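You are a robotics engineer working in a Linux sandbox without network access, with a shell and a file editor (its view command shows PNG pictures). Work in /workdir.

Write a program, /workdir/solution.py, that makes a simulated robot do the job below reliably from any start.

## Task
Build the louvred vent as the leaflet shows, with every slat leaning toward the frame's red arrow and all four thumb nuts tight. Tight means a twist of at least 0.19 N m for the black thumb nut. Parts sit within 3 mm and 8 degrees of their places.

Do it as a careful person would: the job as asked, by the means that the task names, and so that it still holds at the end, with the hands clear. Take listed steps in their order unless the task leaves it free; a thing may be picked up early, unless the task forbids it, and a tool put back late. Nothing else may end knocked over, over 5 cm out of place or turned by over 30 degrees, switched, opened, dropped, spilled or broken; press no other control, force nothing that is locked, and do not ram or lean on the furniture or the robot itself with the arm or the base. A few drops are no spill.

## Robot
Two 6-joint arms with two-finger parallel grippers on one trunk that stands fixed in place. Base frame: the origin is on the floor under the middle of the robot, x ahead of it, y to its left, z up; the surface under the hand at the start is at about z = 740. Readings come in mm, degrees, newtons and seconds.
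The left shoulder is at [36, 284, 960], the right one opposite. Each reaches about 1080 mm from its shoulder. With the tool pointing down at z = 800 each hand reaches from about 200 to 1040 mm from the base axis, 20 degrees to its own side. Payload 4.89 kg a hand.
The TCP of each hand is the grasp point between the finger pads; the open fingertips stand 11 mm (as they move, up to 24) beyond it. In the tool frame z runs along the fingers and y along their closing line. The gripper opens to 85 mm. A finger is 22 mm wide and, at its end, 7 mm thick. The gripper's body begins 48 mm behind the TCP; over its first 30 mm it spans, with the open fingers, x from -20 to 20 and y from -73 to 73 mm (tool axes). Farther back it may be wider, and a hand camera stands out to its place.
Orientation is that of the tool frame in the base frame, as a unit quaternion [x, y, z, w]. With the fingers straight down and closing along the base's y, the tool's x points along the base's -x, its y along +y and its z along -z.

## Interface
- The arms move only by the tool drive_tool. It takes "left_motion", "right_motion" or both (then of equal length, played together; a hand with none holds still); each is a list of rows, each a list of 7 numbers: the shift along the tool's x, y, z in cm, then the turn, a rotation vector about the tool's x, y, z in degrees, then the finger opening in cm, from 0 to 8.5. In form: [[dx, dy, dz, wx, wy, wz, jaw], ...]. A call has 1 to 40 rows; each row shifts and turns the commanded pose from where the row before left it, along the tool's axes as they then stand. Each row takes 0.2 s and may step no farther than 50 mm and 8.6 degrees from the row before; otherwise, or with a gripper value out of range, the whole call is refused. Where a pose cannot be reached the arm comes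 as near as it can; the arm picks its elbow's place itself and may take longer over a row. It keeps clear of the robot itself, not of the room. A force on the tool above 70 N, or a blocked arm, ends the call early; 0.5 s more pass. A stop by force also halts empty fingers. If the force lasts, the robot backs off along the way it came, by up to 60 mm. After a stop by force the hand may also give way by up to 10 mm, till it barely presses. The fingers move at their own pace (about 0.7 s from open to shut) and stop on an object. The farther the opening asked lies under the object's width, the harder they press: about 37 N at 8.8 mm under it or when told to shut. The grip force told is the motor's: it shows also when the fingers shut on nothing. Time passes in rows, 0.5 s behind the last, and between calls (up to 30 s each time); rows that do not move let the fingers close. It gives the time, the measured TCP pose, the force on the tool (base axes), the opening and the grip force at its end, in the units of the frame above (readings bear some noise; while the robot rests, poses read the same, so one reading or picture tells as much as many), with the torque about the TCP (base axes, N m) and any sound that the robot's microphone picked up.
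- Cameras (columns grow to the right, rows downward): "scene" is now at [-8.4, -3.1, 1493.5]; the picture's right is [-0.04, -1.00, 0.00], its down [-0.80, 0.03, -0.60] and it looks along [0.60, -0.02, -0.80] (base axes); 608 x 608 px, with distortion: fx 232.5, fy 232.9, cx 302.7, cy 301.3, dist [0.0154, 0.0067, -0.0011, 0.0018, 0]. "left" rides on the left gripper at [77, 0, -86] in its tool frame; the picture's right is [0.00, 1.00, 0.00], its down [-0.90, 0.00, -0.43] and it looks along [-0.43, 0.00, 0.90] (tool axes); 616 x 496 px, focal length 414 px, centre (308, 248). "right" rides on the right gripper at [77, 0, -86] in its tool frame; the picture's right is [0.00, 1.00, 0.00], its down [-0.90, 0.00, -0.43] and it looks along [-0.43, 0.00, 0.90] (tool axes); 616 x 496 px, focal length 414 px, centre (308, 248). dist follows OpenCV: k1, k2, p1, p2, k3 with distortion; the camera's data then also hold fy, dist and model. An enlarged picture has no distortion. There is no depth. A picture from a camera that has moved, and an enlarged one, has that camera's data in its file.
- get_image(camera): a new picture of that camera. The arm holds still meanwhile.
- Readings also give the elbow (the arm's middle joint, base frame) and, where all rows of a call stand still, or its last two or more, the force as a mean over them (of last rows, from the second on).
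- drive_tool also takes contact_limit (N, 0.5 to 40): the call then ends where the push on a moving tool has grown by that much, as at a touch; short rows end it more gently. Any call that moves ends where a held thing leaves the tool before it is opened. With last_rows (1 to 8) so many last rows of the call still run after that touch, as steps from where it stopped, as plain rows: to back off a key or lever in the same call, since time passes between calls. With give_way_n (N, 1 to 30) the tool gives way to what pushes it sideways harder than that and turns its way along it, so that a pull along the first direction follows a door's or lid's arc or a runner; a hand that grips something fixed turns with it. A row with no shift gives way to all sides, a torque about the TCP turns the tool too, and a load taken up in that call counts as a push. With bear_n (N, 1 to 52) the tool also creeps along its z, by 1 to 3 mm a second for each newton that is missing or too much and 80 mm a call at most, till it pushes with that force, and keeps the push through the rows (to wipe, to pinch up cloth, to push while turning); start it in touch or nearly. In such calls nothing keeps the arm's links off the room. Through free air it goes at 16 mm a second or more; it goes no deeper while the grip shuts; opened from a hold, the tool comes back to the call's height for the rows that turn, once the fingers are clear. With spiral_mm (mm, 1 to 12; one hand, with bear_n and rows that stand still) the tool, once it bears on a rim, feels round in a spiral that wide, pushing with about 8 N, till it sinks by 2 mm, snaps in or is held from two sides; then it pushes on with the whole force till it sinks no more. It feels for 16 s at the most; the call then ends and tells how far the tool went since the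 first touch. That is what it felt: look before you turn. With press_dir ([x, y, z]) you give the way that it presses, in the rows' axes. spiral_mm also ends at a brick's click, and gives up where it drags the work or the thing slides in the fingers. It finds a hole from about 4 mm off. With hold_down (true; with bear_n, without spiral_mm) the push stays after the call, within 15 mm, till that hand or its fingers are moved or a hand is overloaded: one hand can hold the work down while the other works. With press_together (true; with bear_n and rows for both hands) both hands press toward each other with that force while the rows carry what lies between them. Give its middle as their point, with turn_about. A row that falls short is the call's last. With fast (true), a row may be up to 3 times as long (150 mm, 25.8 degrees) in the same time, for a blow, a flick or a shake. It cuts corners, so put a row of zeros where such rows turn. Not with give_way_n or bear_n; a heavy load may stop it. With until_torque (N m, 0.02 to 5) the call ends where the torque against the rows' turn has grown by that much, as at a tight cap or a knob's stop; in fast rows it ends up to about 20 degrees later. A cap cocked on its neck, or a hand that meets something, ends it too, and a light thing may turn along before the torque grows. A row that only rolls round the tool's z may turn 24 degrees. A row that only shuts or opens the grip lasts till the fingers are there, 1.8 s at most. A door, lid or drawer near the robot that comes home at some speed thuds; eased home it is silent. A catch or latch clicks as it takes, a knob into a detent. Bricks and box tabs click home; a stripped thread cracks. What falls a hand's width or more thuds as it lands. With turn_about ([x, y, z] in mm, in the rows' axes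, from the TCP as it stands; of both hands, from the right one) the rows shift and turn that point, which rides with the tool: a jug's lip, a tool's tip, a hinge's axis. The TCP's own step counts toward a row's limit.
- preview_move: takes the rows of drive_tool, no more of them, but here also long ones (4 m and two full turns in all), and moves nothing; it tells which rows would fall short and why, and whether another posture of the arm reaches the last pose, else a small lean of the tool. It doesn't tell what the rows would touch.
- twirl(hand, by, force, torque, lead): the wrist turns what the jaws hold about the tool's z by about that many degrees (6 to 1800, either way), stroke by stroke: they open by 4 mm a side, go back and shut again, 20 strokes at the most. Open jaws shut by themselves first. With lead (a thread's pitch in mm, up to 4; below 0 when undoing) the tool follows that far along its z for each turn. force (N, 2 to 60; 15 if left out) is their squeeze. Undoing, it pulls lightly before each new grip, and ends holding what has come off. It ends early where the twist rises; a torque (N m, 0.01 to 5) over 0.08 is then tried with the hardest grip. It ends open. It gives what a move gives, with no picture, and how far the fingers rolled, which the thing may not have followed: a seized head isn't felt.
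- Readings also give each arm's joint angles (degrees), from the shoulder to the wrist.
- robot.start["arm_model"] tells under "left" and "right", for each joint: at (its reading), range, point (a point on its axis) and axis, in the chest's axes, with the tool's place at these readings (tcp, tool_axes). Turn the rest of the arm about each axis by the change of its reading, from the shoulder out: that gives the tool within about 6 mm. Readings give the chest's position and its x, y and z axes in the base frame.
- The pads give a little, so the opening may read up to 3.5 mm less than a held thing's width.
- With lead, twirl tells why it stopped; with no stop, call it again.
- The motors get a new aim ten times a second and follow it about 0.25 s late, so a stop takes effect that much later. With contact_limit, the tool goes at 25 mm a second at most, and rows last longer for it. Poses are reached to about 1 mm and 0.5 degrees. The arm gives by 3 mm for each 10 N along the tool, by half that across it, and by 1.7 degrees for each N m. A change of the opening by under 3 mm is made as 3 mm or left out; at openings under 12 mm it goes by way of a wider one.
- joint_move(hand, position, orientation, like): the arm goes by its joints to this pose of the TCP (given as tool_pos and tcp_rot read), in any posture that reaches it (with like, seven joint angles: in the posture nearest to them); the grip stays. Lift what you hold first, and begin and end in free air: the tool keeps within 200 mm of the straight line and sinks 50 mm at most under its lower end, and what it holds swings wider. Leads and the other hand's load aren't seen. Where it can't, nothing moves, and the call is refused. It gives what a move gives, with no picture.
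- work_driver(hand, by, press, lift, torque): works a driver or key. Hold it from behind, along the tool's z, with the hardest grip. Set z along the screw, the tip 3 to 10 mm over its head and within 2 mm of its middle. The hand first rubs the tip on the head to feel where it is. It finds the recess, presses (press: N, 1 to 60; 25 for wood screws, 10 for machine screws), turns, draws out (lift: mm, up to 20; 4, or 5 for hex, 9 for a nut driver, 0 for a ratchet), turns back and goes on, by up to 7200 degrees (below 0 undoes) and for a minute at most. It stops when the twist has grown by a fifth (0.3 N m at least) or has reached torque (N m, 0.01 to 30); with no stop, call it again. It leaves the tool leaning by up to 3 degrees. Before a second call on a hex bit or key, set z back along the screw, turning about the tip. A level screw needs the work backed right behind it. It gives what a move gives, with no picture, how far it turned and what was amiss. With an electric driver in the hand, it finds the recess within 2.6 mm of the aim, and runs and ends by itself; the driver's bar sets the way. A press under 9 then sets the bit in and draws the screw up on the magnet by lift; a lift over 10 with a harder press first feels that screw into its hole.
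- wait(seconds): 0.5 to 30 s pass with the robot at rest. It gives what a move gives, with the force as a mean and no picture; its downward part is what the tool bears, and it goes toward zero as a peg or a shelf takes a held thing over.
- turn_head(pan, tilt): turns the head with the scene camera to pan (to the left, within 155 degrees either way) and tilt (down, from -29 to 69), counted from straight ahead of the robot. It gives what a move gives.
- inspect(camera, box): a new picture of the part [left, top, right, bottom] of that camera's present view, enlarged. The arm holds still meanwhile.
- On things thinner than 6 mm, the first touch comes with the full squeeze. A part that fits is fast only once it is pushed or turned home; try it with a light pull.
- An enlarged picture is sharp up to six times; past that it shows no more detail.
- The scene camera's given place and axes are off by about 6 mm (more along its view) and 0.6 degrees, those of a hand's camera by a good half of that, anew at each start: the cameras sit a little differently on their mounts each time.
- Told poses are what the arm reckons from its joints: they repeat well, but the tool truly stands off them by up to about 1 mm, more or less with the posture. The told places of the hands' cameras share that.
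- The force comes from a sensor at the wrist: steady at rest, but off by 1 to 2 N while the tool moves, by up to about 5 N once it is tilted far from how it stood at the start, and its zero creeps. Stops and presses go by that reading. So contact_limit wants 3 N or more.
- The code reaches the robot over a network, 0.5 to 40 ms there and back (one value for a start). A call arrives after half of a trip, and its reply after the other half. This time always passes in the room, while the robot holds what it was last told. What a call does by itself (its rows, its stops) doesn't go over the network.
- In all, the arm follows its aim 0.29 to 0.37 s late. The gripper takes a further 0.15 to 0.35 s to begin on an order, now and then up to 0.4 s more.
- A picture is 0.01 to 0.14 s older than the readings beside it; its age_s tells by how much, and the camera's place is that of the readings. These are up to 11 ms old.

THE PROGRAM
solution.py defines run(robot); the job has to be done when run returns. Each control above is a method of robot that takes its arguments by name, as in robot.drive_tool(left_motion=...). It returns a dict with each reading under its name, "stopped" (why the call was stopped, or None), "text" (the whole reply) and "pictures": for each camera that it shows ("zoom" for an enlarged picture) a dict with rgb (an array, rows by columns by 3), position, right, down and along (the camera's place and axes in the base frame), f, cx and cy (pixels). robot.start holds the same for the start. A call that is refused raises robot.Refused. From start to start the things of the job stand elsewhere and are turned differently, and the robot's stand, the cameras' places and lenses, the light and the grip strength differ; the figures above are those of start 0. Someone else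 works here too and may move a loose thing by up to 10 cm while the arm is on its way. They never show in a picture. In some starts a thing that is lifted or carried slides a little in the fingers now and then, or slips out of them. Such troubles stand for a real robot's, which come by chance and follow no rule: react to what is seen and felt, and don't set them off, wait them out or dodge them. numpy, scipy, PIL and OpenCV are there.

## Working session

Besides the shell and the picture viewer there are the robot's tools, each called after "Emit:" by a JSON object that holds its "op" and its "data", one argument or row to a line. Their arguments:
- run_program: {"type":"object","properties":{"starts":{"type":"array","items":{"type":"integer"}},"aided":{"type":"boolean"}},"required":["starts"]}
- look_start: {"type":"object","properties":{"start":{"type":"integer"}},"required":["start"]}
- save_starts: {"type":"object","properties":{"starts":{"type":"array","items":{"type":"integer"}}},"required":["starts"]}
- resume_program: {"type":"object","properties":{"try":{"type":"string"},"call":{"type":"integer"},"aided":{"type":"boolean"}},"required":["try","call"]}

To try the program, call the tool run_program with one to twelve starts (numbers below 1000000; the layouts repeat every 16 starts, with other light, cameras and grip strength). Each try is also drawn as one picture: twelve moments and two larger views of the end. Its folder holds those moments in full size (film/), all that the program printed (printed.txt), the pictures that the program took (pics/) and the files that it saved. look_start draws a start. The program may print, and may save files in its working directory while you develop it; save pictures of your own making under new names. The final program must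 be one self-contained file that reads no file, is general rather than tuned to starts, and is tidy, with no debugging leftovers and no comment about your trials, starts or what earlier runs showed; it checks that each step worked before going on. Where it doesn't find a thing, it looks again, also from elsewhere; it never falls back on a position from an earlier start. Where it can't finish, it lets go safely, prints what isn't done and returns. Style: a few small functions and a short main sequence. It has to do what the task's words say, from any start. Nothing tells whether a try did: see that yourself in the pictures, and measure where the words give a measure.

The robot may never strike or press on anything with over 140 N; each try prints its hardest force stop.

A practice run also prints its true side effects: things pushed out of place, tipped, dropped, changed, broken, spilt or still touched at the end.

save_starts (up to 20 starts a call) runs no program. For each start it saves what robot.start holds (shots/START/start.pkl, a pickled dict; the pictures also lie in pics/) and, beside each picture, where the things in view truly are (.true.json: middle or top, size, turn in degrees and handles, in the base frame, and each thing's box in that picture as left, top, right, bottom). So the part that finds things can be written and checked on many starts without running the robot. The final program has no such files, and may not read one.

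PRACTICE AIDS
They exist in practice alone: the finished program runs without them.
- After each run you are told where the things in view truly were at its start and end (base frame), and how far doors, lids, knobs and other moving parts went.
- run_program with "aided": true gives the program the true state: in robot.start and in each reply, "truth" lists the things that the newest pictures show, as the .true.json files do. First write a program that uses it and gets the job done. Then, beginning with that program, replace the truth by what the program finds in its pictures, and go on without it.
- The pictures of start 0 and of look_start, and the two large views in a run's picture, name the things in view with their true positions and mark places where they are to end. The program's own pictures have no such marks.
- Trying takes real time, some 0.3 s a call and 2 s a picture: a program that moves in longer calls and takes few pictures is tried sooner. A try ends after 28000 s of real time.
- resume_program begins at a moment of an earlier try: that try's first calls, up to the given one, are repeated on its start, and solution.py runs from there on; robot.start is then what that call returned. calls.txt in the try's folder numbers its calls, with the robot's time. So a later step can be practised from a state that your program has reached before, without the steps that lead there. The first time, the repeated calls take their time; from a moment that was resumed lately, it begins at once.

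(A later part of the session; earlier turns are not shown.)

```bash
cd /workdir && cat src/20_vision.py src/25_survey.py
```

```text
# ---------------------------------------------------------------- measuring in pictures

class View:
    """A pinhole picture with the camera's pose and the shapes that always block its sight."""

    def __init__(self, rgb, camera, focal, centre, blockers=()):
        self.rgb, self.camera, self.focal, self.centre = rgb.astype('f4'), camera, focal, np.array(centre)
        self.blockers, self.tinted = list(blockers), {}

    def pixels(self, points):
        """Where points given in the camera's axes show."""
        return points[..., :2] / np.maximum(points[..., 2:], 1) * self.focal + self.centre

    def point(self, pixel, height):
        """The point at a height that shows at a pixel."""
        ray = self.camera[:3, :3] @ [*(pixel - self.centre) / self.focal, 1]
        return self.camera[:3, 3] + ray * (height - self.camera[2, 3]) / ray[2]

    def shows(self, pixels, margin=3):
        return ((pixels > margin) & (pixels < np.array(self.rgb.shape[1::-1]) - margin)).all(-1)

    def sample(self, tint, pixels):
        if tint not in self.tinted:
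            self.tinted[tint] = cv2.GaussianBlur(self.rgb @ np.float32(TINTS[tint]), (0, 0), .7)
        return cv2.remap(self.tinted[tint], pixels.astype('f4'), None, cv2.INTER_LINEAR,
                         borderMode=cv2.BORDER_REPLICATE)


def rim(view, solid, seen, spacing=3):
    """Points along a solid's silhouette, with the outward direction of each in the picture."""
    flat = view.pixels(apply(seen, solid.corners))
    order = cv2.convexHull(flat.astype('f4'), returnPoints=False)[:, 0]
    order = np.append(order, order[0])
    sides = np.diff(flat[order], axis=0)
    run = np.append(0, np.cumsum(np.minimum(norm(sides, axis=1), 900)))
    at = np.interp(np.arange(.5, run[-1], min(spacing, run[-1] / 16)), run, np.arange(len(run)))
    side, part = at.astype(int), (at % 1)[:, None]
    points = solid.corners[order[side]] * (1 - part) + solid.corners[order[side + 1]] * part
    return points, unit(sides[side, ::-1] * [1, -1])


def may_overlap(view, *pair):
    rays = [pose[:3, 3] - view.camera[:3, 3] for _, pose in pair]
    return norm(unit(rays[0]) - unit(rays[1])) < sum(shape.radius / norm(ray) for (shape, _), ray in zip(pair, rays))


def outline(view, shape, pose, others=()):
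    """The visible outline of a shape: for each layer its tint, points and outward directions."""
    seen, layers = inv(view.camera) @ pose, []
    eye = inv(seen)[:3, 3]
    others = [*view.blockers, *(other for other in others if may_overlap(view, (shape, pose), other))]
    for tint, solids in shape.layers:
        points, outward = map(np.vstack, zip(*(rim(view, solid, seen) for solid in solids)))
        ahead = apply(seen, points)
        beside = points + (outward * ahead[:, 2:] * 1.5 / view.focal) @ seen[:2, :3]
        keep = view.shows(view.pixels(ahead)) & (ahead[:, 2] > 20)
        if solids is shape.solids:
            keep[keep] = ~pierced(solids, eye, beside[keep], 9)
        else:
            keep[keep] = ~pierced(shape.solids, eye, points[keep], .998)
        for other, place in others:
            there = inv(place) @ pose
            keep[keep] = ~pierced(other.solids, apply(there, eye), apply(there, beside[keep]), .99)
        if keep.any():
            layers.append((tint, points[keep], outward[keep]))
    return layers


def edges(view, tint, pixels, outward, reach):
    """How far outward of each pixel the tint falls off, and how sure that edge is (0 to 1)."""
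    steps = np.arange(-reach - 2, reach + 2.1)
    profile = view.sample(tint, pixels[:, None] + steps[:, None] * outward[:, None])
    fall = profile[:, :-2] - profile[:, 2:]
    fall = abs(fall) if tint == 'metal' else fall
    before, middle, after = fall[:, :-2], fall[:, 1:-1], fall[:, 2:]
    peaks = np.where((middle >= before) & (middle > after), middle, 0).clip(0)
    top = np.arange(len(pixels)), (peaks * np.exp(-.5 * (steps[2:-2] / reach) ** 2)).argmax(1)
    fine = (before - after)[top] / np.minimum(2 * (before - 2 * middle + after)[top], -1e-3)
    return steps[2:-2][top[1]] + fine.clip(-1, 1), peaks[top] ** 2 / (peaks[top] ** 2 + 10 ** 2)


def solve(marks, poses, spread, values, reach):
    """Moves the values till the outlines lie on the pictures' edges; also gives the share that does.

    marks holds a view and an outline for each pose, in camera axes, that poses(values) gives.
    spread says how far each value may be from zero.
    """
    def project(values):
        return [view.pixels(apply(seen, points))
                for (view, layers), seen in zip(marks, poses(values)) for _, points, _ in layers]

    strands = [(view, tint, outward) for view, layers in marks for tint, _, outward in layers]
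    if not strands:
        return values, 0
    normals, pixels = np.vstack([outward for *_, outward in strands]), project(values)
    found = [edges(view, tint, at, outward, reach) for (view, tint, outward), at in zip(strands, pixels)]
    (offset, sure), pixels = map(np.hstack, zip(*found)), np.vstack(pixels)
    slopes = np.array([((np.vstack(project(values + step)) - pixels) * normals).sum(1) / .01
                       for step in .01 * np.eye(len(values))]).T
    stiffness, change = 1 / np.square(spread), np.zeros(len(values))
    for scale in np.geomspace(reach, max(.7, reach / 4), 5):
        weight = sure / (1 + ((offset - slopes @ change) / scale) ** 2) ** 2 / 4
        change = np.linalg.solve(slopes.T * weight @ slopes + np.diag(stiffness),
                                 slopes.T * weight @ offset - stiffness * values)
    return values + change, np.mean(sure * np.exp(-.5 * (offset - slopes @ change) ** 2 / 1.2 ** 2))


def fit(views, shape, pose, spread, others=(), pivot=None, riders=(), reaches=(8, 4, 2, 2)):
    """The pose near the given one at which a shape best matches the views, and how well (0 to 1).

    spread says how far it may shift along and turn about the axes of the pivot.
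    riders are shapes that move with it, each with its pose on it.
    """
    pivot = level(pose) if pivot is None else pivot
    step, rest = np.zeros(6), inv(pivot) @ pose
    pairs = list(product(views, [(shape, np.eye(4)), *riders]))
    cameras = np.array([inv(view.camera) @ pivot for view, _ in pairs])
    seats = np.array([rest @ seat for _, (_, seat) in pairs])
    for reach in reaches:
        marks = [(view, outline(view, kind, pivot @ motion(step) @ rest @ seat, [o for o in others if o[0] is not kind or kind is shape]))
                 for view, (kind, seat) in pairs]
        step, match = solve(marks, lambda x: cameras @ motion(x) @ seats, spread, step, reach)
    return pivot @ motion(step) @ rest, match


def silhouette(view, solids, pose, corner=(0, 0), size=None, scale=1):
    """The part of a window of the picture that the solids cover."""
    seen, mask = inv(view.camera) @ pose, np.zeros(size or view.rgb.shape[:2], 'u1')
    for solid in solids:
        flat = (view.pixels(apply(seen, solid.corners)) - corner) / scale
        cv2.fillConvexPoly(mask, cv2.convexHull(np.int32(flat * 16)), 1, shift=4)
    return mask


def edge_sources(view, tint, corner, size, scale, within):
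    """A window whose sum over an area is the length of that area's border at which the tint falls off."""
    grid = np.arange(size * 2) * scale / 2 - scale / 4
    grid = np.float32(np.dstack(np.meshgrid(grid, grid)) + corner)
    down, right = np.gradient(cv2.resize(cv2.GaussianBlur(view.sample(tint, grid), (0, 0), 1.5), (size, size)))
    gain = 1 / np.sqrt(down ** 2 + right ** 2 + 8 ** 2)
    if within is not None:
        gain *= cv2.remap(within, grid[::2, ::2], None, cv2.INTER_NEAREST)
    return -np.gradient(down * gain, axis=0) - np.gradient(right * gain, axis=1)


def slide(view, shape, poses, margin, within=None):
    """Slides each pose sideways by up to margin mm to where it suits the picture; gives (score, pose) pairs."""
    middle = apply(inv(view.camera), poses[0][:3, 3])
    zoom = view.focal / middle[2]
    scale = max(1, zoom * shape.radius / 36)
    half, slack = int(1.2 * shape.radius * zoom / scale) + 2, int(margin * zoom / scale) + 1
    centre, size, found = view.pixels(middle), next_fast_len(2 * (half + slack), True), []
    sources = {tint: rfft2(edge_sources(view, tint, centre - (half + slack) * scale, size, scale, within))
               for tint, _ in shape.layers}
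    for pose in poses:
        eye, total = apply(inv(pose), view.camera[:3, 3]), 0
        for tint, solids in shape.layers:
            if solids is not shape.solids:
                hidden = pierced(shape.solids, eye, np.array([solid.corners.mean(0) for solid in solids]), .999)
                solids = [solid for solid, gone in zip(solids, hidden) if not gone]
            mask = silhouette(view, solids, pose, centre - half * scale, (size, size), scale).astype('f4')
            along = irfft2(sources[tint] * rfft2(mask).conj(), mask.shape)[:2 * slack + 1, :2 * slack + 1]
            total += (abs(along) if tint == 'metal' else along) - .3 * np.hypot(*np.gradient(mask)).sum()
        _, score, _, peak = cv2.minMaxLoc(total)
        pixel = view.pixels(apply(inv(view.camera), pose[:3, 3])) + (np.array(peak) - slack) * scale
        found.append((score, shift(*view.point(pixel, pose[2, 3]) - pose[:3, 3]) @ pose))
    return found


# ---------------------------------------------------------------- finding things on the table

WOOD = np.float32([190, 165, 125])


def balanced(rgb):
    """The picture with exposure and colour cast set so that the table has its usual colour."""
    red, green, blue = np.moveaxis(rgb[::4, ::4].astype('f4'), 2, 0)
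    wood = (red > 1.2 * blue) & (green > 1.12 * blue) & (red > 70)
    return rgb * (WOOD / np.median(rgb[::4, ::4][wood], 0) if wood.mean() > .05 else 1)


def camera_pose(picture):
    pose = shift(*picture['position'])
    axes = np.transpose([picture['right'], picture['down'], picture['along']])
    pose[:3, :3] = Rotation.from_matrix(axes).as_matrix()
    return pose


def top_view(pictures, error):
    """Enlarged scene pictures joined into one view straight down, a millimetre to the pixel."""
    eye = pictures[0]['position']
    camera, focal = shift(*eye) @ turn(x=180) @ turn(z=90), eye[2] - TABLE
    centre, size = (720 - eye[1], 1200 - eye[0]), (1560, 900)
    total, weight = 0, 1e-20
    for picture in pictures:
        rows, columns = picture['rgb'].shape[:2]
        warp = (lens(picture['f'], picture['cx'] - .5, picture['cy'] - .5)
                @ (inv(camera_pose(picture)) @ camera)[:3, :3] @ inv(lens(focal, *centre)))
        blend = np.outer(np.hanning(rows), np.hanning(columns))[..., None] ** 2
        tile = np.dstack([balanced(picture['rgb']) * blend, blend]).astype('f4')
        tile = cv2.warpPerspective(tile, inv(warp), size)
        total, weight = total + tile[..., :3], weight + tile[..., 3:]
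    return View(total / weight, error @ camera, focal, centre)


def lens(focal, cx, cy):
    return np.array([[focal, 0, cx], [0, focal, cy], [0, 0, 1]])


class Thing:
    """Something on the table. A part that is built in has a seat: its pose on the frame."""

    def __init__(self, shape, pose):
        self.shape, self.pose, self.seat = shape, pose, None

    def __getitem__(self, index):
        return (self.shape, self.pose)[index]


def colour_masks(view):
    """The table's pixels and, among them, those of each colour."""
    red, green, blue = np.moveaxis(cv2.GaussianBlur(view.rgb, (0, 0), 1), 2, 0)
    brown = (blue < .76 * red - 3) & (green > .6 * red)
    contours, _ = cv2.findContours(cv2.erode(np.uint8(brown & (red > 140)), np.ones((5, 5))), cv2.RETR_EXTERNAL,
                                   cv2.CHAIN_APPROX_SIMPLE)
    table = cv2.fillConvexPoly(np.zeros(red.shape, 'u1'), cv2.convexHull(max(contours, key=cv2.contourArea)), 1) > 0
    teal = green + blue > 2.3 * red + 25
    plain, dark = ~teal & ~brown & (red > 0), green < 85
    masks = {'table': table, 'teal': teal, 'red': red > green + 70, 'plain': plain, 'dark': plain & dark,
             'white': plain & (blue > 165), 'grey': plain & ~dark & (blue > .87 * red) & (green < 190)}
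    return {colour: mask & table for colour, mask in masks.items()}


def guesses(view, shape, ray, margin, within):
    """For each way that a shape may lie, and either way round, its likeliest pose near a line of sight."""
    for rest in shape.rests:
        x, y, _ = ray[0] + (ray[1] - ray[0]) * (rest[2, 3] - ray[0][2]) / (ray[1] - ray[0])[2]
        span = shape.period if abs(rest[2, 2]) > .9999 else 360
        yaws = np.linspace(0, span, max(1, round(span * min(shape.radius, 150) / 380)), endpoint=False)
        scored = slide(view, shape, [shift(x, y) @ turn(z=yaw) @ rest for yaw in yaws], margin, within)
        first = best(scored)
        yield first
        if span == 360:
            yield best([entry for entry in scored if entry[1][:3, 1] @ first[:3, 1] < 0])


def likeliest(views, shape, fits, others):
    """Of several fits, the one that explains most of the edges in the views."""
    def length(pose):
        return sum(len(points) for view in views for _, points, _ in outline(view, shape, pose, others))

    return best([((match - .4) * length(pose), (pose, match)) for pose, match in fits])


def identify(view, shape, blob, others):
    """The pose at which a shape explains a patch of the view from above, and its match."""
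    spots = np.argwhere(blob)[:, ::-1]
    ray = view.camera[:3, 3], view.point(spots[norm(spots - spots.mean(0), axis=1).argmin()], TABLE)
    spread = (9, 9, 4, 1, 10, 9) if shape is SLAT else (30, 30, .1, .05, .05, 9)
    reaches = (24, 12, 6, 3, 2)[0 if shape.radius > 130 else 2:]
    return likeliest([view], shape, [fit([view], shape, guess, spread, others, reaches=reaches) for guess in guesses(
        view, shape, ray, shape.radius + 5, None if shape is FRAME else grown(blob, 8))], others)


def grown(mask, margin):
    return cv2.dilate(np.uint8(mask), np.ones((2 * margin + 1,) * 2))


def cover(view, thing, layers):
    return grown(silhouette(view, [solid for _, solids in layers for solid in solids], thing.pose), 4) > 0


def unexplained(view, masks, shape, things):
    """The pixels of a shape's colour that the known things don't account for."""
    free = masks[WANTED[shape][1]].copy()
    for thing in things:
        backdrop = thing.shape in (FRAME, PLATE, GUARD, RACK)[:{SLEEVE: 2, NUT: 3}.get(shape)]
        free &= ~cover(view, thing, thing.shape.layers) | backdrop & (masks['dark'] | masks['teal'])
        free &= ~cover(view, thing, thing.shape.layers[1:])
    return free


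def largest_patch(mask):
    _, labels = cv2.connectedComponents(grown(mask, 2))
    return mask & (labels == np.bincount(labels[mask], minlength=1).argmax())


# For each shape: how many there are, its colour, the least patch of that (mm2) and the least match.
WANTED = {LEAFLET: (1, 'white', 30000, .4), FRAME: (1, 'red', 150, .5), GUARD: (1, 'grey', 8000, .5),
          PLATE: (1, 'white', 8000, .5), RACK: (1, 'white', 2500, .45), COMB: (2, 'dark', 2200, .6),
          SLAT: (8, 'teal', 250, .55), NUT: (4, 'dark', 250, .45), SLEEVE: (4, 'plain', 20, .5)}


def search(view, things, shapes=WANTED):
    """Adds to the things those that the view shows besides them."""
    masks = colour_masks(view)
    for shape in shapes:
        count, _, patch, least = WANTED[shape]
        count -= sum(thing.shape is shape for thing in things)
        if count <= 0:
            continue
        free, found = unexplained(view, masks, shape, things), []
        while (blob := largest_patch(free)).sum() >= patch:
            pose, match = identify(view, shape, blob, things)
            thing = Thing(shape, pose)
            thing.match = match  # dev
            explained = cover(view, thing, shape.layers) & free
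            if DEBUG: print('   ', shape.name, blob.sum(), pose[:3, 3], round(match, 2), explained.sum())  # dev
            if match > least and explained.sum() >= patch:
                found.append((match, thing))
                blob = explained
            free &= ~blob
        things += [thing for _, thing in sorted(found, key=lambda entry: -entry[0])[:count]]
DEBUG = False  # dev
```

```bash
cd /workdir && cat src/30_arm.py src/40_bench.py
```

```text
# ---------------------------------------------------------------- arms

DOWN = turn(y=180)
MOUNT = shift(76.8, 0, -86.2) @ turn(y=-25.5) @ turn(z=90)


class Setback(Exception):
    """A step didn't work; the table has to be looked at again."""


def lean_and_yaw(tool):
    """A tool's attitude as a lean out of the vertical after a turn about it."""
    axis = np.array([tool[1, 2], -tool[0, 2], 0])
    lean = unit(axis) * np.degrees(np.arctan2(norm(axis), -tool[2, 2]))
    upright = turn(*-lean) @ tool @ DOWN
    return lean, np.degrees(np.arctan2(upright[1, 0], upright[0, 0]))


class Arm:
    def __init__(self, robot, side):
        self.robot, self.side, self.sign = robot, side, 1 if side == 'left' else -1
        self.base = np.array([60, 420 * self.sign, 960])
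        self.home = shift(480, 580 * self.sign, 1060) @ DOWN
        self.mount, self.jaw = MOUNT, 85
        self.load = self.hold = None
        self.read(robot.start)

    def read(self, reply):
        self.pose = shift(*reply[f'{self.side}_tool_pos'])
        self.pose[:3, :3] = Rotation.from_quat(reply[f'{self.side}_tcp_rot']).as_matrix()
        self.width, self.force, self.torque = (
            np.array(reply[f'{self.side}_{name}']) for name in ('grip_width', 'force', 'wrist_torque'))
        return reply

    def posture(self, tool):
        """How far the arm stretches for a tool pose, the wrist's roll and the arm's heading."""
        wrist = tool[:3, 3] - 242 * tool[:3, 2] - self.base
        heading = np.arctan2(wrist[1], wrist[0]) + self.sign * np.arcsin(min(1, 134 / norm(wrist[:2])))
        across = np.array([-np.sin(heading), np.cos(heading), 0])
        link = unit(np.cross(tool[:3, 2], across))
        roll = np.arctan2(-tool[:3, 1] @ link, -tool[:3, 0] @ link)
        return norm(wrist + 134 * self.sign * across - 100 * link), np.degrees(roll), np.degrees(heading)

    def reaches(self, tool, spare=0):
        stretch, roll, _ = self.posture(tool)
        return 200 < stretch < 810 - spare and abs(roll) < 170 - 2 * spare

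    def path(self, start, goal, step=45):
        """Poses on the straight way to a goal, rolling the way that the wrist can."""
        (lean, yaw), (goal_lean, goal_yaw) = lean_and_yaw(start), lean_and_yaw(goal)
        swing = sum(self.posture(goal)[1:]) - sum(self.posture(start)[1:])
        swing += wrapped(goal_yaw - yaw - swing)
        way, tilt = goal[:3, 3] - start[:3, 3], goal_lean - lean
        count = int(max(norm(way) / step, (abs(swing) + norm(tilt)) / 8.4)) + 1
        return [shift(*start[:3, 3] + t * way) @ turn(*lean + t * tilt) @ turn(z=yaw + t * swing) @ DOWN
                for t in np.arange(1, count + 1) / count]

    def drive(self, steps, **limits):
        """Plays steps of the tool; tells why they were stopped, if they were."""
        rows = [[*map(float, [*step[:3, 3] / 10, *turn_of(step), self.jaw / 10])] for step in steps]
        for first in range(0, len(rows), 40):
            reply = self.read(self.robot.drive_tool(**{f'{self.side}_motion': rows[first:first + 40]}, **limits))
            if reply['stopped']:
                log('stopped', self.pose[:3, 3], self.force, self.width, reply['stopped'][:90])  # dev
                return reply['stopped']
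        return None

    def move(self, *goals, step=45, **limits):
        poses = [self.pose]
        for goal in goals:
            poses += self.path(poses[-1], goal, step)
        return self.drive([inv(a) @ b for a, b in zip(poses, poses[1:])], **limits)

    def settle(self, goal):
        """Takes out what is left of an error, in the whole millimetres and half degrees that the arm follows."""
        for _ in range(3):
            way, angle = goal[:3, 3] - self.pose[:3, 3], turn_of(goal @ inv(self.pose))
            error = np.array([way.round() * (abs(way) > .6), (angle * 2).round() / 2 * (abs(angle) > .33)])
            if not error.any() or abs(error).max() > 4:
                break
            self.drive([motion((error @ self.pose[:3, :3]).ravel())])

    def grip(self, jaw, rows=1, **limits):
        self.jaw = jaw
        self.drive([np.eye(4)] * rows, **limits)

    def view(self):
        picture = self.robot.get_image(camera=self.side)['pictures'][self.side]
        tool = camera_pose(picture) @ inv(MOUNT)
        tool[:3, 3] = self.pose[:3, 3]
        fingers = [(shape(round(float(self.width), 1)), tool) for shape in (pads_shape, hand_shape)]
        return View(balanced(picture['rgb']), tool @ self.mount, picture['f'],
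                    (picture['cx'] - .5, picture['cy'] - .5), fingers)


def calibrate(arm, views, frame):
    """Finds how the hand's camera sits, from its own fingertips and from views of the frame."""
    def poses(values):
        camera = inv(MOUNT @ motion(values[:6]))
        return [seen for tool in tools for seen in (camera @ inv(tool) @ frame @ motion(values[6:]), camera)]

    tools, values = [view.blockers[0][1] for view in views], np.zeros(12)
    for reach in 24, 24, 16, 8, 4, 2, 2:
        marks = []
        for view, tool in zip(views, tools):
            view.camera, pads = tool @ MOUNT @ motion(values[:6]), view.blockers[0][0]
            points, outward = map(np.vstack, zip(*(rim(view, pad, inv(view.camera) @ tool) for pad in pads.solids)))
            back, inner = points[:, 2].max() - points[:, 2], abs(points[:, 1]) < abs(points[:, 1]).min() + .1
            bare = (back < 6) | inner & (back < 30)
            marks += [(view, outline(view, FRAME, frame @ motion(values[6:]))),
                      (view, [('dark', points[bare], outward[bare])])]
        values, match = solve(marks, poses, (4, 4, 6, .5, .5, .5, 20, 20, .1, .02, .02, 5), values, reach)
    arm.mount = MOUNT @ motion(values[:6])
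    log('calibrated', arm.side, values, match)  # dev
    return frame @ motion(values[6:]), match


# ---------------------------------------------------------------- what is where

CLEAR = TABLE + 85


class Bench:
    """The robot's arms and what it knows of the table."""

    def __init__(self, robot):
        self.robot, self.arms = robot, [Arm(robot, 'left'), Arm(robot, 'right')]
        self.things, self.scene_error, self.overview = [], np.eye(4), None

    @property
    def frame(self):
        for thing in self.things:
            if thing.shape is FRAME:
                return thing
        raise Setback('the frame is not in sight')

    def loose(self, shape):
        return [thing for thing in self.things if thing.shape is shape and thing.seat is None]

    def built(self, *shapes):
        return [thing for thing in self.things if thing.shape in shapes and thing.seat is not None]

    def besides(self, *things):
        return [thing for thing in self.things if thing not in (*things, *(arm.load for arm in self.arms))]

    def obstacles(self, *ignored):
        return np.vstack([np.zeros((0, 3))] + [apply(pose, shape.points) for shape, pose in self.besides(*ignored)])

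    def move_frame(self, pose):
        self.frame.pose = pose
        for thing in self.built(*WANTED):
            thing.pose = pose @ thing.seat


def clearance(tool, jaw, points):
    """How near the hand comes to any of the points."""
    points = apply(inv(tool), points)
    points = points[(abs(points[:, 0]) < 115) & (abs(points[:, 1]) < 95) & (points[:, 2] < 45)]
    return gap([*pads_shape(jaw).solids, *hand_shape(jaw).solids, *WRIST], points)


def lowest(arm, tool):
    """The height of the lowest bit of the fingers or of what they hold."""
    points = [apply(tool, pads_shape(round(arm.jaw)).corners)]
    if arm.load:
        points.append(apply(tool @ arm.hold, arm.load.shape.corners))
    return np.vstack(points)[:, 2].min()


def travel(bench, arm, goal):
    """Takes a hand to a pose: over the things on the table, round the leaflet and with the other arm away."""
    for other in bench.arms:
        if other is not arm and goal is not arm.home:
            park(bench, other)
    start, end = (shift(z=max(0, CLEAR - lowest(arm, tool))) @ tool for tool in (arm.pose, goal))
    tall = bench.obstacles(*(thing for thing in bench.things if thing.shape is not LEAFLET))
    for back in 0, 50, 100, 150, 200:
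        route = [shift(-back if tool[0, 3] > 650 else 0) @ tool for tool in (start, end)]
        poses = arm.path(*route, 25)[:-1]
        if all(clearance(tool, 85, tall) > 5 for tool in poses) and not (arm.load and any(
                gap(arm.load.shape.solids, apply(inv(tool @ arm.hold), tall)) < 10 for tool in poses)):
            break
    if stop := arm.move(start, *(route if back else []), end, goal):
        raise Setback(f'the {arm.side} hand was stopped on its way: {stop}')


def park(bench, arm):
    if norm(arm.pose[:3, 3] - arm.home[:3, 3]) > 20:
        travel(bench, arm, arm.home)


def vantage(bench, arm, point, distance, yaw):
    """A free tool pose, near the given yaw, from which the hand's camera looks down at a point."""
    x, y = unit((point - arm.base)[:2])
    points = bench.obstacles()
    for slant, swing in product((0, 12, 24, 36, 48), (0, 30, -30, 60, -60, 90, -90, 135, -135, 180)):
        tool = (shift(*point) @ turn(slant * y, -slant * x) @ turn(z=yaw + swing) @ DOWN @ turn(y=-8)
                @ shift(z=-distance) @ turn(y=-4) @ turn(z=90) @ inv(MOUNT))
        if arm.reaches(tool) and clearance(tool, 85, points) > 20:
            return tool
    raise Setback(f'the {arm.side} hand has no view of {point.round()}')


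def look_at(bench, arm, thing, yaw=None):
    """Brings the open hand over a thing and takes a picture."""
    arm.jaw = arm.jaw if arm.load else 85
    yaw = lean_and_yaw(arm.pose)[1] if yaw is None else yaw
    travel(bench, arm, vantage(bench, arm, thing.pose[:3, 3], max(210, 2.2 * thing.shape.radius), yaw))
    return arm.view()


def overlook(bench, pan=0):
    """Takes the arms out of the way and a sharp picture of the whole table."""
    for arm in bench.arms:
        park(bench, arm)
    bench.robot.turn_head(pan=pan, tilt=48)
    scene, tiles = bench.robot.get_image(camera='scene')['pictures']['scene'], []
    spots = [(900, y, 290) for y in (420, -50, -520)] + [(540, y, 215) for y in (480, 130, -220, -570)]
    for x, y, half in spots:
        right, down, along = apply(inv(camera_pose(scene)), [x, y, TABLE])
        window = [scene['c' + axis] + scene['f'] * (at + side * half) / along
                  for side in SIDES for axis, at in (('x', right), ('y', down))]
        reply = bench.robot.inspect(camera='scene', box=[int(np.clip(edge, 0, len(scene['rgb']))) for edge in window])
        tiles.append(reply['pictures']['zoom'])
    bench.overview = top_view(tiles, bench.scene_error)
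    return bench.overview


def survey(bench):
    """Finds all things on the table anew, but for those that still show where they were."""
    view, frame = overlook(bench), []
    for thing in [thing for thing in bench.besides() if thing.seat is None and thing.shape not in (RACK, PLATE)]:
        pose, match = fit([view], *thing, (4, 4, .1, .1, .1, 2), bench.besides(thing), reaches=(6, 3, 2))
        if thing.shape is not FRAME and match < WANTED[thing.shape][3] + .1:
            bench.things.remove(thing)
        elif thing.shape is FRAME and match < .5:
            search(view, frame, [FRAME])
            if not frame:
                raise Setback('the frame is not in sight')
            bench.move_frame(frame[0].pose)
    search(view, bench.things)
    log('survey', [(shape.name, len(bench.loose(shape))) for shape in WANTED])  # dev
    show('survey', view, bench.things)  # dev


def prepare(bench):
    """Finds the frame, tunes all three cameras on it and then finds the parts."""
    bench.things, bench.scene_error = [], np.eye(4)
    search(overlook(bench), bench.things, [LEAFLET, FRAME])
    first_seen = bench.frame.pose
    for arm in bench.arms:
        views = [look_at(bench, arm, bench.frame, yaw * arm.sign) for yaw in (-100, -10, 80)]
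        pose, match = calibrate(arm, views, best(slide(views[1], FRAME, [bench.frame.pose], 45)))
        show('calibration', views, [(FRAME, pose)])  # dev
        if match < .65:
            raise Setback(f'the frame does not show clearly to the {arm.side} hand')
        bench.frame.pose = pose
    view = overlook(bench)
    pose, match = fit([view], FRAME, first_seen, (5, 5, .1, .05, .05, 2))
    if match < .5 or norm((pose - first_seen)[:3, 3]) > 2:
        raise Setback('the frame was moved')
    pose = fit([view], FRAME, pose, (6, 6, 9, .5, .5, .5), pivot=view.camera)[0]
    bench.scene_error = bench.frame.pose @ inv(pose)
    view.camera = bench.scene_error @ view.camera
    bench.things = [bench.frame]
    search(view, bench.things)
    for thing in bench.things: log('found', thing)  # dev
    show('survey', view, bench.things)  # dev


def inspect_part(bench, arm, part, yaw):
    """Looks at a loose part from close by and settles how it lies."""
    view, others, shape = look_at(bench, arm, part, yaw), bench.besides(part), part.shape
    ray = bench.overview.camera[:3, 3], part.pose[:3, 3]
    poses = [part.pose, *guesses(view, shape, ray, 12, None)]
    spread = (5, 5, 4, 3, 10, 5) if shape is SLAT else (5, 5, 2, 1, 1, 5)
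    pose, match = likeliest([view], shape, [fit([view], shape, pose, spread, others) for pose in poses], others)
    log('inspect', Thing(shape, pose), match)  # dev
    show('inspect', view, [(shape, pose)])  # dev
    if match < .5:
        raise Setback(f'the {shape.name} is not where it was')
    part.pose = pose
    for other in others:
        near = norm((other.pose - pose)[:3, 3]) < other.shape.radius + shape.radius + 20
        if near and other.seat is None and other.shape not in (LEAFLET, FRAME):
            upright = 4 if other.shape is SLAT else .05
            moved, match = fit([view], *other, (2, 2, upright, .05, upright, 1), bench.besides(other))
            other.pose = moved if match > .6 else other.pose
    return view


def check_frame(bench, view):
    """Follows small moves of the frame; tells how well it shows where it is taken to be."""
    riders = [(thing.shape, thing.seat) for thing in bench.built(COMB, GUARD)]
    others = [thing for thing in bench.things if thing is not bench.frame]
    pose, match = fit([view], *bench.frame, (2, 2, .05, .02, .02, .7), others, riders=riders, reaches=(12, 6, 3, 2))
    log('frame', (pose - bench.frame.pose)[:3, 3], turn_of(pose @ inv(bench.frame.pose)), match)  # dev
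    if match > .45:
        bench.move_frame(pose)
    return match
```

```bash
cd /workdir && cat src/50_plan.py src/60_skills.py dev/hooks.py dev/x1.py dev/v.py dev/dat.py
```

```text
# ---------------------------------------------------------------- choosing grips

class Grip(NamedTuple):
    tool: np.ndarray    # the tool's pose in the part's level axes when the fingers shut
    hold: np.ndarray    # the part's pose in the tool after that
    jaw: float
    cost: float
    by_ear: bool = False


# For each part: the point that is pinched, how far behind the fingertips, the part's width there,
# the openings to take it and to let it go, and how far above its seat it starts to engage.
class Handling(NamedTuple):
    point: tuple
    depth: float
    width: float
    take: float
    release: float
    entry: float


HANDLING = {COMB: Handling((0, 0, 0), 3, 22, 34, 28, 61), SLAT: Handling((6, 0, 14), 4, 1.5, 14, 8, 14),
            SLEEVE: Handling((0, 0, 15), 10, 14, 24, 21, 59), GUARD: Handling((0, 0, 12), 6, 18, 32, 28, 13),
            NUT: Handling((0, 0, 3), 5, 26, 36, 34, 11)}


def pinch(shape, point, spin, pitch, cost):
    """A grip from above at a point of a part, given in the axes in which the part's top is up."""
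    use = HANDLING[shape]
    return shift(*point) @ turn(z=spin) @ DOWN @ turn(y=pitch) @ shift(z=use.depth - finger_tip(use.width)), cost


def grips(part):
    """The ways to take a part as it lies."""
    shape, use, rest = part.shape, HANDLING[part.shape], inv(level(part.pose)) @ part.pose
    if shape is SLAT and rest[2, 2] < .85:
        for y, spin in product((-60, 60, -64, 64, -68, 68), (90, -90)):
            x, _, z = apply(rest, (-6, y, -15))
            tool = shift(x, y, TABLE - part.pose[2, 3] + .5) @ turn(z=spin) @ DOWN @ shift(z=-finger_tip(20))
            hold = inv(shift(-6, y, -14) @ turn(z=spin) @ DOWN @ shift(z=-finger_tip(2)))
            yield Grip(tool, hold, 20, 2 + (abs(y) - 60) / 4 + 4 * (hold[0, 3] < 0), True)
        return
    if shape.period:
        offsets = (0, -15, 15, -30, 30) + (-50, 50) * (shape is COMB)
        tools = [pinch(shape, np.add(use.point, (0, y, 0)), spin, pitch, abs(y) / 20 + abs(pitch) / 6)
                 for y, spin, pitch in product(offsets, (90, -90), (0, -15, 15))]
    elif abs(rest[2, 2]) > .85:
        flip = turn(y=180 * (rest[2, 2] < 0))
        tools = [pinch(shape, apply(flip, use.point) if shape is NUT else use.point, spin, 0, 0)
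                 for spin in range(0, 360, 15)]
        tools = [(flip @ tool, cost) for tool, cost in tools]
    else:
        tools = [(turn(y=-90) @ tool, cost) for tool, cost in
                 (pinch(shape, apply(turn(y=90), use.point), spin, pitch * (1 if spin else -1), abs(pitch - 45) / 10)
                  for spin, pitch in product((0, 180), (45, 35, 55)))]
    for (tool, cost), narrower in product(tools, (0, 4)):
        yield Grip(rest @ tool, inv(tool), use.take - narrower, cost + narrower / 4)


def tool_for(shape, pose, hold):
    """Where the tool is when the part that it holds is at a pose, or as low as the combs let the fingers go."""
    tool = pose @ inv(hold)
    tips = apply(tool, pads_shape(2).corners)[:, 2].min()
    return shift(z=max(0, TABLE + 23 - tips) * (shape is SLAT and pose[2, 3] > TABLE + 25)) @ tool


def likenesses(shape, pose):
    """The poses that come to the same as the given one."""
    return [pose @ turn(z=spin) for spin in range(0, 360, shape.period or 15)]


def trouble(arm, tool, jaw, points):
    """How awkward a tool pose is: infinite where it is out of reach or in the way of something."""
    if not all(arm.reaches(shift(z=lift) @ tool, 4) for lift in (0, 85)):
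        return np.inf
    room = clearance(tool, jaw, points)
    return np.inf if room < -2.5 else max(0, 3 - room) ** 2 + max(0, 10 - room) / 10


def plan(bench, part, goals, arms):
    """The cheapest way to bring a part to one of the goals: cost, arm, grip and goal."""
    points, chosen = bench.obstacles(part), (np.inf, None, None, None)
    near = points[norm(points - part.pose[:3, 3], axis=1) < 330]
    for grip, arm in product(sorted(grips(part), key=lambda grip: grip.cost), arms):
        if grip.cost + .5 >= chosen[0]:
            break
        cost = grip.cost + trouble(arm, level(part.pose) @ grip.tool, grip.jaw, near)
        if cost + .5 < chosen[0]:
            more, goal = best_goal(arm, part.shape, grip.hold, goals, points)
            chosen = min(chosen, (cost + more, arm, grip, goal), key=lambda entry: entry[0])
    return chosen


def best_goal(arm, shape, hold, goals, points):
    chosen = np.inf, None
    for cost, goal in sorted(goals, key=lambda entry: entry[0]):
        if cost + .5 < chosen[0]:
            cost += trouble(arm, tool_for(shape, goal, hold), HANDLING[shape].release, points) / 10
            chosen = min(chosen, (cost, goal), key=lambda entry: entry[0])
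    return chosen


def free_spots(bench, part, towards):
    """Poses on bare table at which a part can be set down, the cheaper the nearer to a point."""
    view, rest = bench.overview, shift(z=TABLE - part.shape.corners[:, 2].min())
    bare = colour_masks(view)['table']
    for shape, pose in bench.besides(part):
        footprint = view.pixels(apply(inv(view.camera), apply(pose, shape.corners) * (1, 1, 0) + (0, 0, TABLE)))
        bare = cv2.fillConvexPoly(np.uint8(bare), cv2.convexHull(np.int32(footprint)), 0)
    room, spots = cv2.distanceTransform(bare, cv2.DIST_L2, 3), []
    body = part.shape.points[::7] * (1, 1, 0) + (20 * (part.shape is SLAT), 0, TABLE)
    for x, y, yaw in product(range(400, 900, 25), range(-400, 400, 25), range(0, 360, 45)):
        place = shift(x, y) @ turn(z=yaw)
        columns, rows = np.int32(view.pixels(apply(inv(view.camera) @ place, body))).T
        if (space := room[rows.clip(0, len(room) - 1), columns].min()) > 28:
            spots.append((norm(towards[:2] - (x, y)) / 100 + max(0, 50 - space) / 5, place @ rest))
    return spots


# ---------------------------------------------------------------- handling

def pick(bench, arm, part, grip, first_view):
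    """Takes a part up, after a last look from just above it."""
    shape, index = part.shape, [np.allclose(g.tool, grip.tool) and g.jaw == grip.jaw for g in grips(part)].index(True)
    arm.jaw = 50
    travel(bench, arm, shift(z=75) @ level(part.pose) @ grip.tool)
    views, others = [first_view, arm.view()], bench.besides(part)
    spread = (3, 3, 4, 3, 8, 3) if shape is SLAT else (3, 3, 3, 1, 1, 3) if not shape.period else (3, 3, .2, .1, .1, 3)
    pose = fit(views, shape, part.pose, spread, others)[0]
    pose, match = fit(views[1:], shape, pose, (.5, .5, .05, .05, .05, .2), others, reaches=(3, 2))
    log('last look', Thing(shape, pose), match)  # dev
    show('last', views, [(shape, pose)])  # dev
    if match < .45:
        raise Setback(f'the {shape.name} is not where it was')
    part.pose = pose
    grip = list(grips(part))[index]
    tool, arm.jaw = level(pose) @ grip.tool, grip.jaw
    arm.grip(grip.jaw)
    stop = arm.move(shift(z=22) @ tool, step=5, contact_limit=8)
    arm.settle(shift(z=22) @ tool)
    if stop or arm.move(shift(z=-22) @ arm.pose, step=2.5, contact_limit=6) and arm.pose[2, 3] > tool[2, 3] + 3:
        raise Setback(f'the fingers met something above the {shape.name}')
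    log('at grip', (inv(tool) @ arm.pose)[:3, 3], arm.force)  # dev
    arm.hold = grip.hold if grip.by_ear else shift(*(inv(arm.pose) @ tool)[:3, 3] * (1, 0, 1)) @ grip.hold
    if grip.by_ear:
        arm.grip(0, rows=10, bear_n=3)
    else:
        arm.grip(0)
    arm.load = part
    log('gripped', arm.width, arm.force)  # dev
    stop = arm.move(shift(z=30) @ arm.pose, step=5)
    if stop or not holding(arm):
        raise Setback(f'the fingers have no hold of the {shape.name}')


def holding(arm):
    width = HANDLING[arm.load.shape].width
    return max(1, width - 4) < arm.width < width + 2.5


def check_hold(bench, arm, view):
    """Measures how the part sits in the fingers now."""
    part, tool = arm.load, view.blockers[0][1]
    pivot, spread = tool @ shift(z=finger_tip(arm.width) - 6), (3, .1, 3, .5, 5, .15)
    fits = [fit([view], part.shape, tool @ arm.hold, spread, pivot=pivot, reaches=(20, 10, 5, 3, 2))]
    pose, match = fits[0]
    log('hold', (inv(tool) @ pose - arm.hold)[:3, 3], turn_of(inv(tool) @ pose @ inv(arm.hold)), match, arm.width)  # dev
    if match > .45:
        arm.hold = inv(tool) @ pose
    part.pose = tool @ arm.hold
    return match


def line_up(bench, arm, seat, height):
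    """Brings the held part over its seat, checking on both the part and the frame from there."""
    for _ in range(4):
        view = arm.view()
        check_hold(bench, arm, view)
        match = check_frame(bench, view)
        show('lineup', view, [arm.load, bench.frame] + bench.built(COMB, GUARD))  # dev
        if match < .45:
            raise Setback('the frame is not where it was')
        goal = shift(z=height) @ bench.frame.pose @ seat @ inv(arm.hold)
        error = norm((goal - arm.pose)[:3, 3])
        arm.move(goal)
        if error < 4:
            return


def insert(bench, arm, seat):
    """Lowers the held part onto its studs or into its slots."""
    part, use = arm.load, HANDLING[arm.load.shape]
    travel(bench, arm, shift(z=use.entry + 18) @ bench.frame.pose @ seat @ inv(arm.hold))
    for offset in (0, 0), (0, 0), (1.2, 0), (-1.2, 0), (0, 1.2), (0, -1.2):
        line_up(bench, arm, seat, use.entry + 18)
        place = bench.frame.pose @ shift(*offset) @ seat
        above, end = shift(z=use.entry + 4) @ place @ inv(arm.hold), tool_for(part.shape, place, arm.hold)
        arm.move(above, step=8)
        arm.settle(above)
        log('above', (inv(above) @ arm.pose)[:3, 3], turn_of(inv(above) @ arm.pose))  # dev
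        depth = above[2, 3] - end[2, 3]
        stop = arm.move(shift(z=-min(depth, 12)) @ arm.pose, step=1.2, contact_limit=4)
        if not stop and depth > 12.5:
            arm.move(shift(z=end[2, 3] - arm.pose[2, 3]) @ arm.pose, step=2.5, contact_limit=6)
        short = arm.pose[2, 3] - end[2, 3]
        log('lowered, short by', short, arm.force, arm.torque)  # dev
        view = arm.view()
        check_hold(bench, arm, view)
        show('lowered', view, [arm.load, bench.frame])  # dev
        if short < (use.entry - 1.5 if part.shape is NUT else 3):
            return
        arm.move(shift(z=above[2, 3] + 14 - arm.pose[2, 3]) @ arm.pose, step=5)
    raise Setback(f'the {part.shape.name} does not go in')


def release(arm):
    part = arm.load
    arm.grip(HANDLING[part.shape].release)
    part.pose, arm.load = arm.pose @ arm.hold, None
    arm.move(shift(z=max(20, CLEAR - lowest(arm, arm.pose))) @ arm.pose, step=15)


def check_seat(bench, arm, part, seat):
    """Looks whether a part sits in its place, and counts it as built in if so."""
    part.pose = bench.frame.pose @ seat
    view = look_at(bench, arm, part)
    check_frame(bench, view)
    spread = (2, 2, 3, 3, 5, 2) if part.shape is SLAT else (1, 1, 3, .5, .5, .5)
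    pose, match = fit([view], part.shape, bench.frame.pose @ seat, spread, bench.besides(part))
    error = inv(bench.frame.pose @ seat) @ pose
    log('seat', part.shape.name, error[:3, 3], turn_of(error), match, Thing(part.shape, pose))  # dev
    show('seat', view, [(part.shape, pose), bench.frame])  # dev
    part.pose, part.seat = pose, seat


def tighten(bench, arm):
    for _ in range(8):
        reply = arm.read(bench.robot.twirl(hand=arm.side, by=1800, force=15, torque=.3, lead=1))
        log('twirl', arm.pose[:3, 3], reply['stopped'], reply['text'][:400], {k: v for k, v in reply.items() if not k.startswith(('left', 'chest', 'text', 'truth'))})  # dev
        if reply['stopped'] or 'tight' in reply['text']:
            break


def build_in(bench, shape, seat):
    """Takes a loose part of a shape to its seat on the frame."""
    if not bench.loose(shape):
        raise Setback(f'no loose {shape.name} is in sight')
    goals = [(0, pose) for pose in likenesses(shape, bench.frame.pose @ seat)]
    plans = [(*plan(bench, part, goals, bench.arms), part) for part in bench.loose(shape)]
    cost, arm, grip, goal, part = min(plans, key=lambda entry: entry[0])
    log('plans', [round(p[0], 1) for p in plans], part)  # dev
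    if arm is None:
        raise Setback(f'no hand can bring a {shape.name} to its place')
    view = inspect_part(bench, arm, part, lean_and_yaw(level(part.pose) @ grip.tool)[1])
    cost, arm, grip, goal = plan(bench, part, goals, [arm])
    log('plan', cost, grip and (grip.tool[:3, 3], grip.jaw, grip.by_ear))  # dev
    if arm is None:
        raise Setback(f'no hand can bring a {shape.name} to its place')
    seat = inv(bench.frame.pose) @ goal
    pick(bench, arm, part, grip, view)
    insert(bench, arm, seat)
    if shape is NUT:
        tighten(bench, arm)
    release(arm)
    check_seat(bench, arm, part, seat)


STEPS = ([(COMB, shift(0, 58 * side, 12) @ turn(z=90)) for side in SIDES]
         + [(SLAT, shift(x + 6, 0, 28)) for x in SLOTS]
         + [(SLEEVE, shift(x, y, 27)) for x, y in STUDS]
         + [(GUARD, shift(z=50) @ turn(z=90))]
         + [(NUT, shift(x, y, 60)) for x, y in STUDS])


def run(robot):
    bench = Bench(robot)
    prepare(bench)
    for shape, seat in STEPS:
        log('=====', shape.name, seat[:3, 3])  # dev
        for _ in range(3):
            try:
                build_in(bench, shape, seat)
                break
            except Setback as setback:
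                print(setback)
                if any(arm.load and holding(arm) for arm in bench.arms):
                    return
                for arm in bench.arms:
                    arm.load = None
                survey(bench)
        else:
            return


# ---------------------------------------------------------------- dev hooks
import os, pickle, time, traceback
np.set_printoptions(precision=2, suppress=True, linewidth=200)
DEV = dict(n=0, t=0, truth=[], pics=0, calls=[], dir='.', quiet=False)
def _truth_pose(t):
    n = t['name'].split()[-1]
    P = shift(*t['centre']) @ turn(z=t['yaw']) @ turn(y=t['tilt'])
    if n in ('frame', 'guard'): P[2, 3] = t['foot_top_z'][0]
    return P @ turn(z=90) if n in ('comb', 'guard') else P
def _fmt(a):
    if isinstance(a, Thing):
        P = a.pose; r = inv(level(P)) @ P
        s = '%s %s yaw %.1f tilt %.1f pitch %.1f' % (a.shape.name, P[:3, 3].round(1), turn_of(level(P))[2], np.degrees(np.arctan2(r[0, 2], r[2, 2])), np.degrees(np.arcsin(np.clip(r[2, 1], -1, 1))))
        if hasattr(a, 'match'): s += ' m%.2f' % a.match
        c = [(norm(_truth_pose(t)[:3, 3] - P[:3, 3]), i) for i, t in enumerate(DEV['truth']) if t['name'].endswith(a.shape.name)]
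        if c and min(c)[0] < 30:
            t = DEV['truth'][min(c)[1]]; s += ' (true %s y%d t%d)' % ((_truth_pose(t) - P)[:3, 3].round(1), t['yaw'], t['tilt'])
        return s
    if isinstance(a, (float, np.floating)): return '%.2f' % a
    if isinstance(a, (list, tuple)): return '[' + ' '.join(map(_fmt, a)) + ']'
    return str(a)
def log(*a):
    line = '#%d %ds c%d ' % (DEV['n'], DEV['t'], time.process_time()) + ' '.join(map(_fmt, a))
    if DEV['dir'] == '.':
        with open('log.txt', 'a') as f: f.write(line + '\n')
    elif not DEV['quiet']: _print(line)
_print = print
def print(*a):
    log('PRINT', *a)
    if DEV['dir'] == '.': _print('#%d' % DEV['n'], *a)
def show(tag, views, items):
    if DEV['quiet']: return
    ims = []
    for view in views if isinstance(views, list) else [views]:
        im = view.rgb.clip(0, 255).astype('u1')
        for shape, pose in items:
            for tint, pts, out in outline(view, shape, pose):
                px = view.pixels(apply(inv(view.camera) @ pose, pts)).round().astype(int); im[px[:, 1], px[:, 0]] = 255, 0, 255
        ims.append(im)
    cv2.imwrite('%s/v%04d_%s.jpg' % (DEV['dir'], DEV['n'], tag), np.hstack(ims)[..., ::-1], [cv2.IMWRITE_JPEG_QUALITY, 92, cv2.IMWRITE_JPEG_SAMPLING_FACTOR, cv2.IMWRITE_JPEG_SAMPLING_FACTOR_444])
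def _strip(reply):
    reply = dict(reply)
    reply['pictures'] = {k: {a: b for a, b in p.items() if a != 'rgb'} for k, p in reply.get('pictures', {}).items()}
    return reply
class Recorder:
    def __init__(s, robot):
        s.robot, s.start, s.Refused = robot, robot.start, robot.Refused
        DEV['calls'].append(('start', {}, _strip(robot.start))); DEV['truth'] = robot.start.get('truth', [])
    def __getattr__(s, name):
        def call(**k):
            DEV['n'] += 1
            try: reply = getattr(s.robot, name)(**k)
            except s.Refused as e:
                DEV['calls'].append((name, k, str(e))); log('REFUSED', name, str(e)[:200]); raise
            DEV['calls'].append((name, k, _strip(reply))); DEV['t'] = reply.get('time_s', DEV['t'])
            if name == 'get_image': DEV['truth'] = reply.get('truth', [])
            return reply
        return call
_run = run
def run(robot):
    try: _run(Recorder(robot))
    except Exception: log(traceback.format_exc()); _print(traceback.format_exc())
    finally: log('end'); pickle.dump(DEV['calls'], open('calls.pkl', 'wb'))
STEPS = STEPS[:4]
import sys,glob,time,os
sys.path.insert(0,'/workdir'); sys.path.insert(0,'/workdir/dev')
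for f in sorted(glob.glob('/workdir/src/*.py')): exec(compile(open(f).read(),f,'exec'))
from dat import *
from mont import mont
from PIL import Image
np.set_printoptions(precision=2, suppress=True, linewidth=170)
KIND={'frame':FRAME,'comb':COMB,'slat':SLAT,'guard':GUARD,'sleeve':SLEEVE,'nut':NUT}
def tpose(t):
    n=t['name'].split()[-1]
    P=shift(*t['centre'])@turn(z=t['yaw'])@turn(y=t['tilt'])
    if n in('frame','guard'): P[2,3]=t['foot_top_z'][0]
    if n in('comb','guard'): P=P@turn(z=90)
    return KIND[n],P
def campose(p):
    C=np.eye(4); C[:3,:3]=np.array([p['right'],p['down'],p['along']]).T; C[:3,3]=p['position']
    u,_,vt=np.linalg.svd(C[:3,:3]); C[:3,:3]=u@vt; return C
def hview(e,mount=MOUNT):
    p=pic(e); tool=campose(p)@inv(MOUNT); tool[:3,3]=e['pose'][:3,3]; w=e['width']
    v=View(p['rgb'],tool@mount,p['f'],(p['cx']-.5,p['cy']-.5),[(pads_shape(w),tool),(hand_shape(w),tool)]); v.tool=tool; v.width=w
    return v
def draw(view,items,scale=2,crop=None,others=()):
    im=cv2.resize(view.rgb.clip(0,255).astype('u1'),None,fx=scale,fy=scale,interpolation=cv2.INTER_CUBIC); allp=[]
    for shape,pose in items:
        for tint,pts,out in outline(view,shape,pose,others):
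            px=view.pixels(apply(inv(view.camera)@pose,pts)); allp.append(px)
            for u,v in (px+.5)*scale-.5: cv2.circle(im,(int(round(u)),int(round(v))),0 if scale<3 else 1,(255,0,255),-1)
    if crop is not None and allp:
        a=np.vstack(allp); c=(a.min(0)+a.max(0))/2*scale
        im=cv2.getRectSubPix(im,(crop,crop) if np.isscalar(crop) else crop,(int(c[0])+.5,int(c[1])+.5))
    return Image.fromarray(im)

def nudged(pose,step):
    m=turn(*step[3:])@pose; m[:3,3]=pose[:3,3]+step[:3]; return m
def desc(shape,P):
    r=inv(level(P))@P
    return '%-7s %s yaw %6.1f tilt %6.1f pitch %5.1f'%(shape.name,P[:3,3].round(1),turn_of(level(P))[2],np.degrees(np.arctan2(r[0,2],r[2,2])),np.degrees(np.arcsin(r[2,1])))
import pickle, cv2, numpy as np
STARTS=[16,18,19,21,22,23,24,26,27,28,29,31]
def data(s):
    d=pickle.load(open(f'/workdir/data/{s}.pkl','rb'))
    return d
def pic(e):
    p=dict(e['pic']); p['rgb']=cv2.imdecode(p['rgb'],1); return p
```

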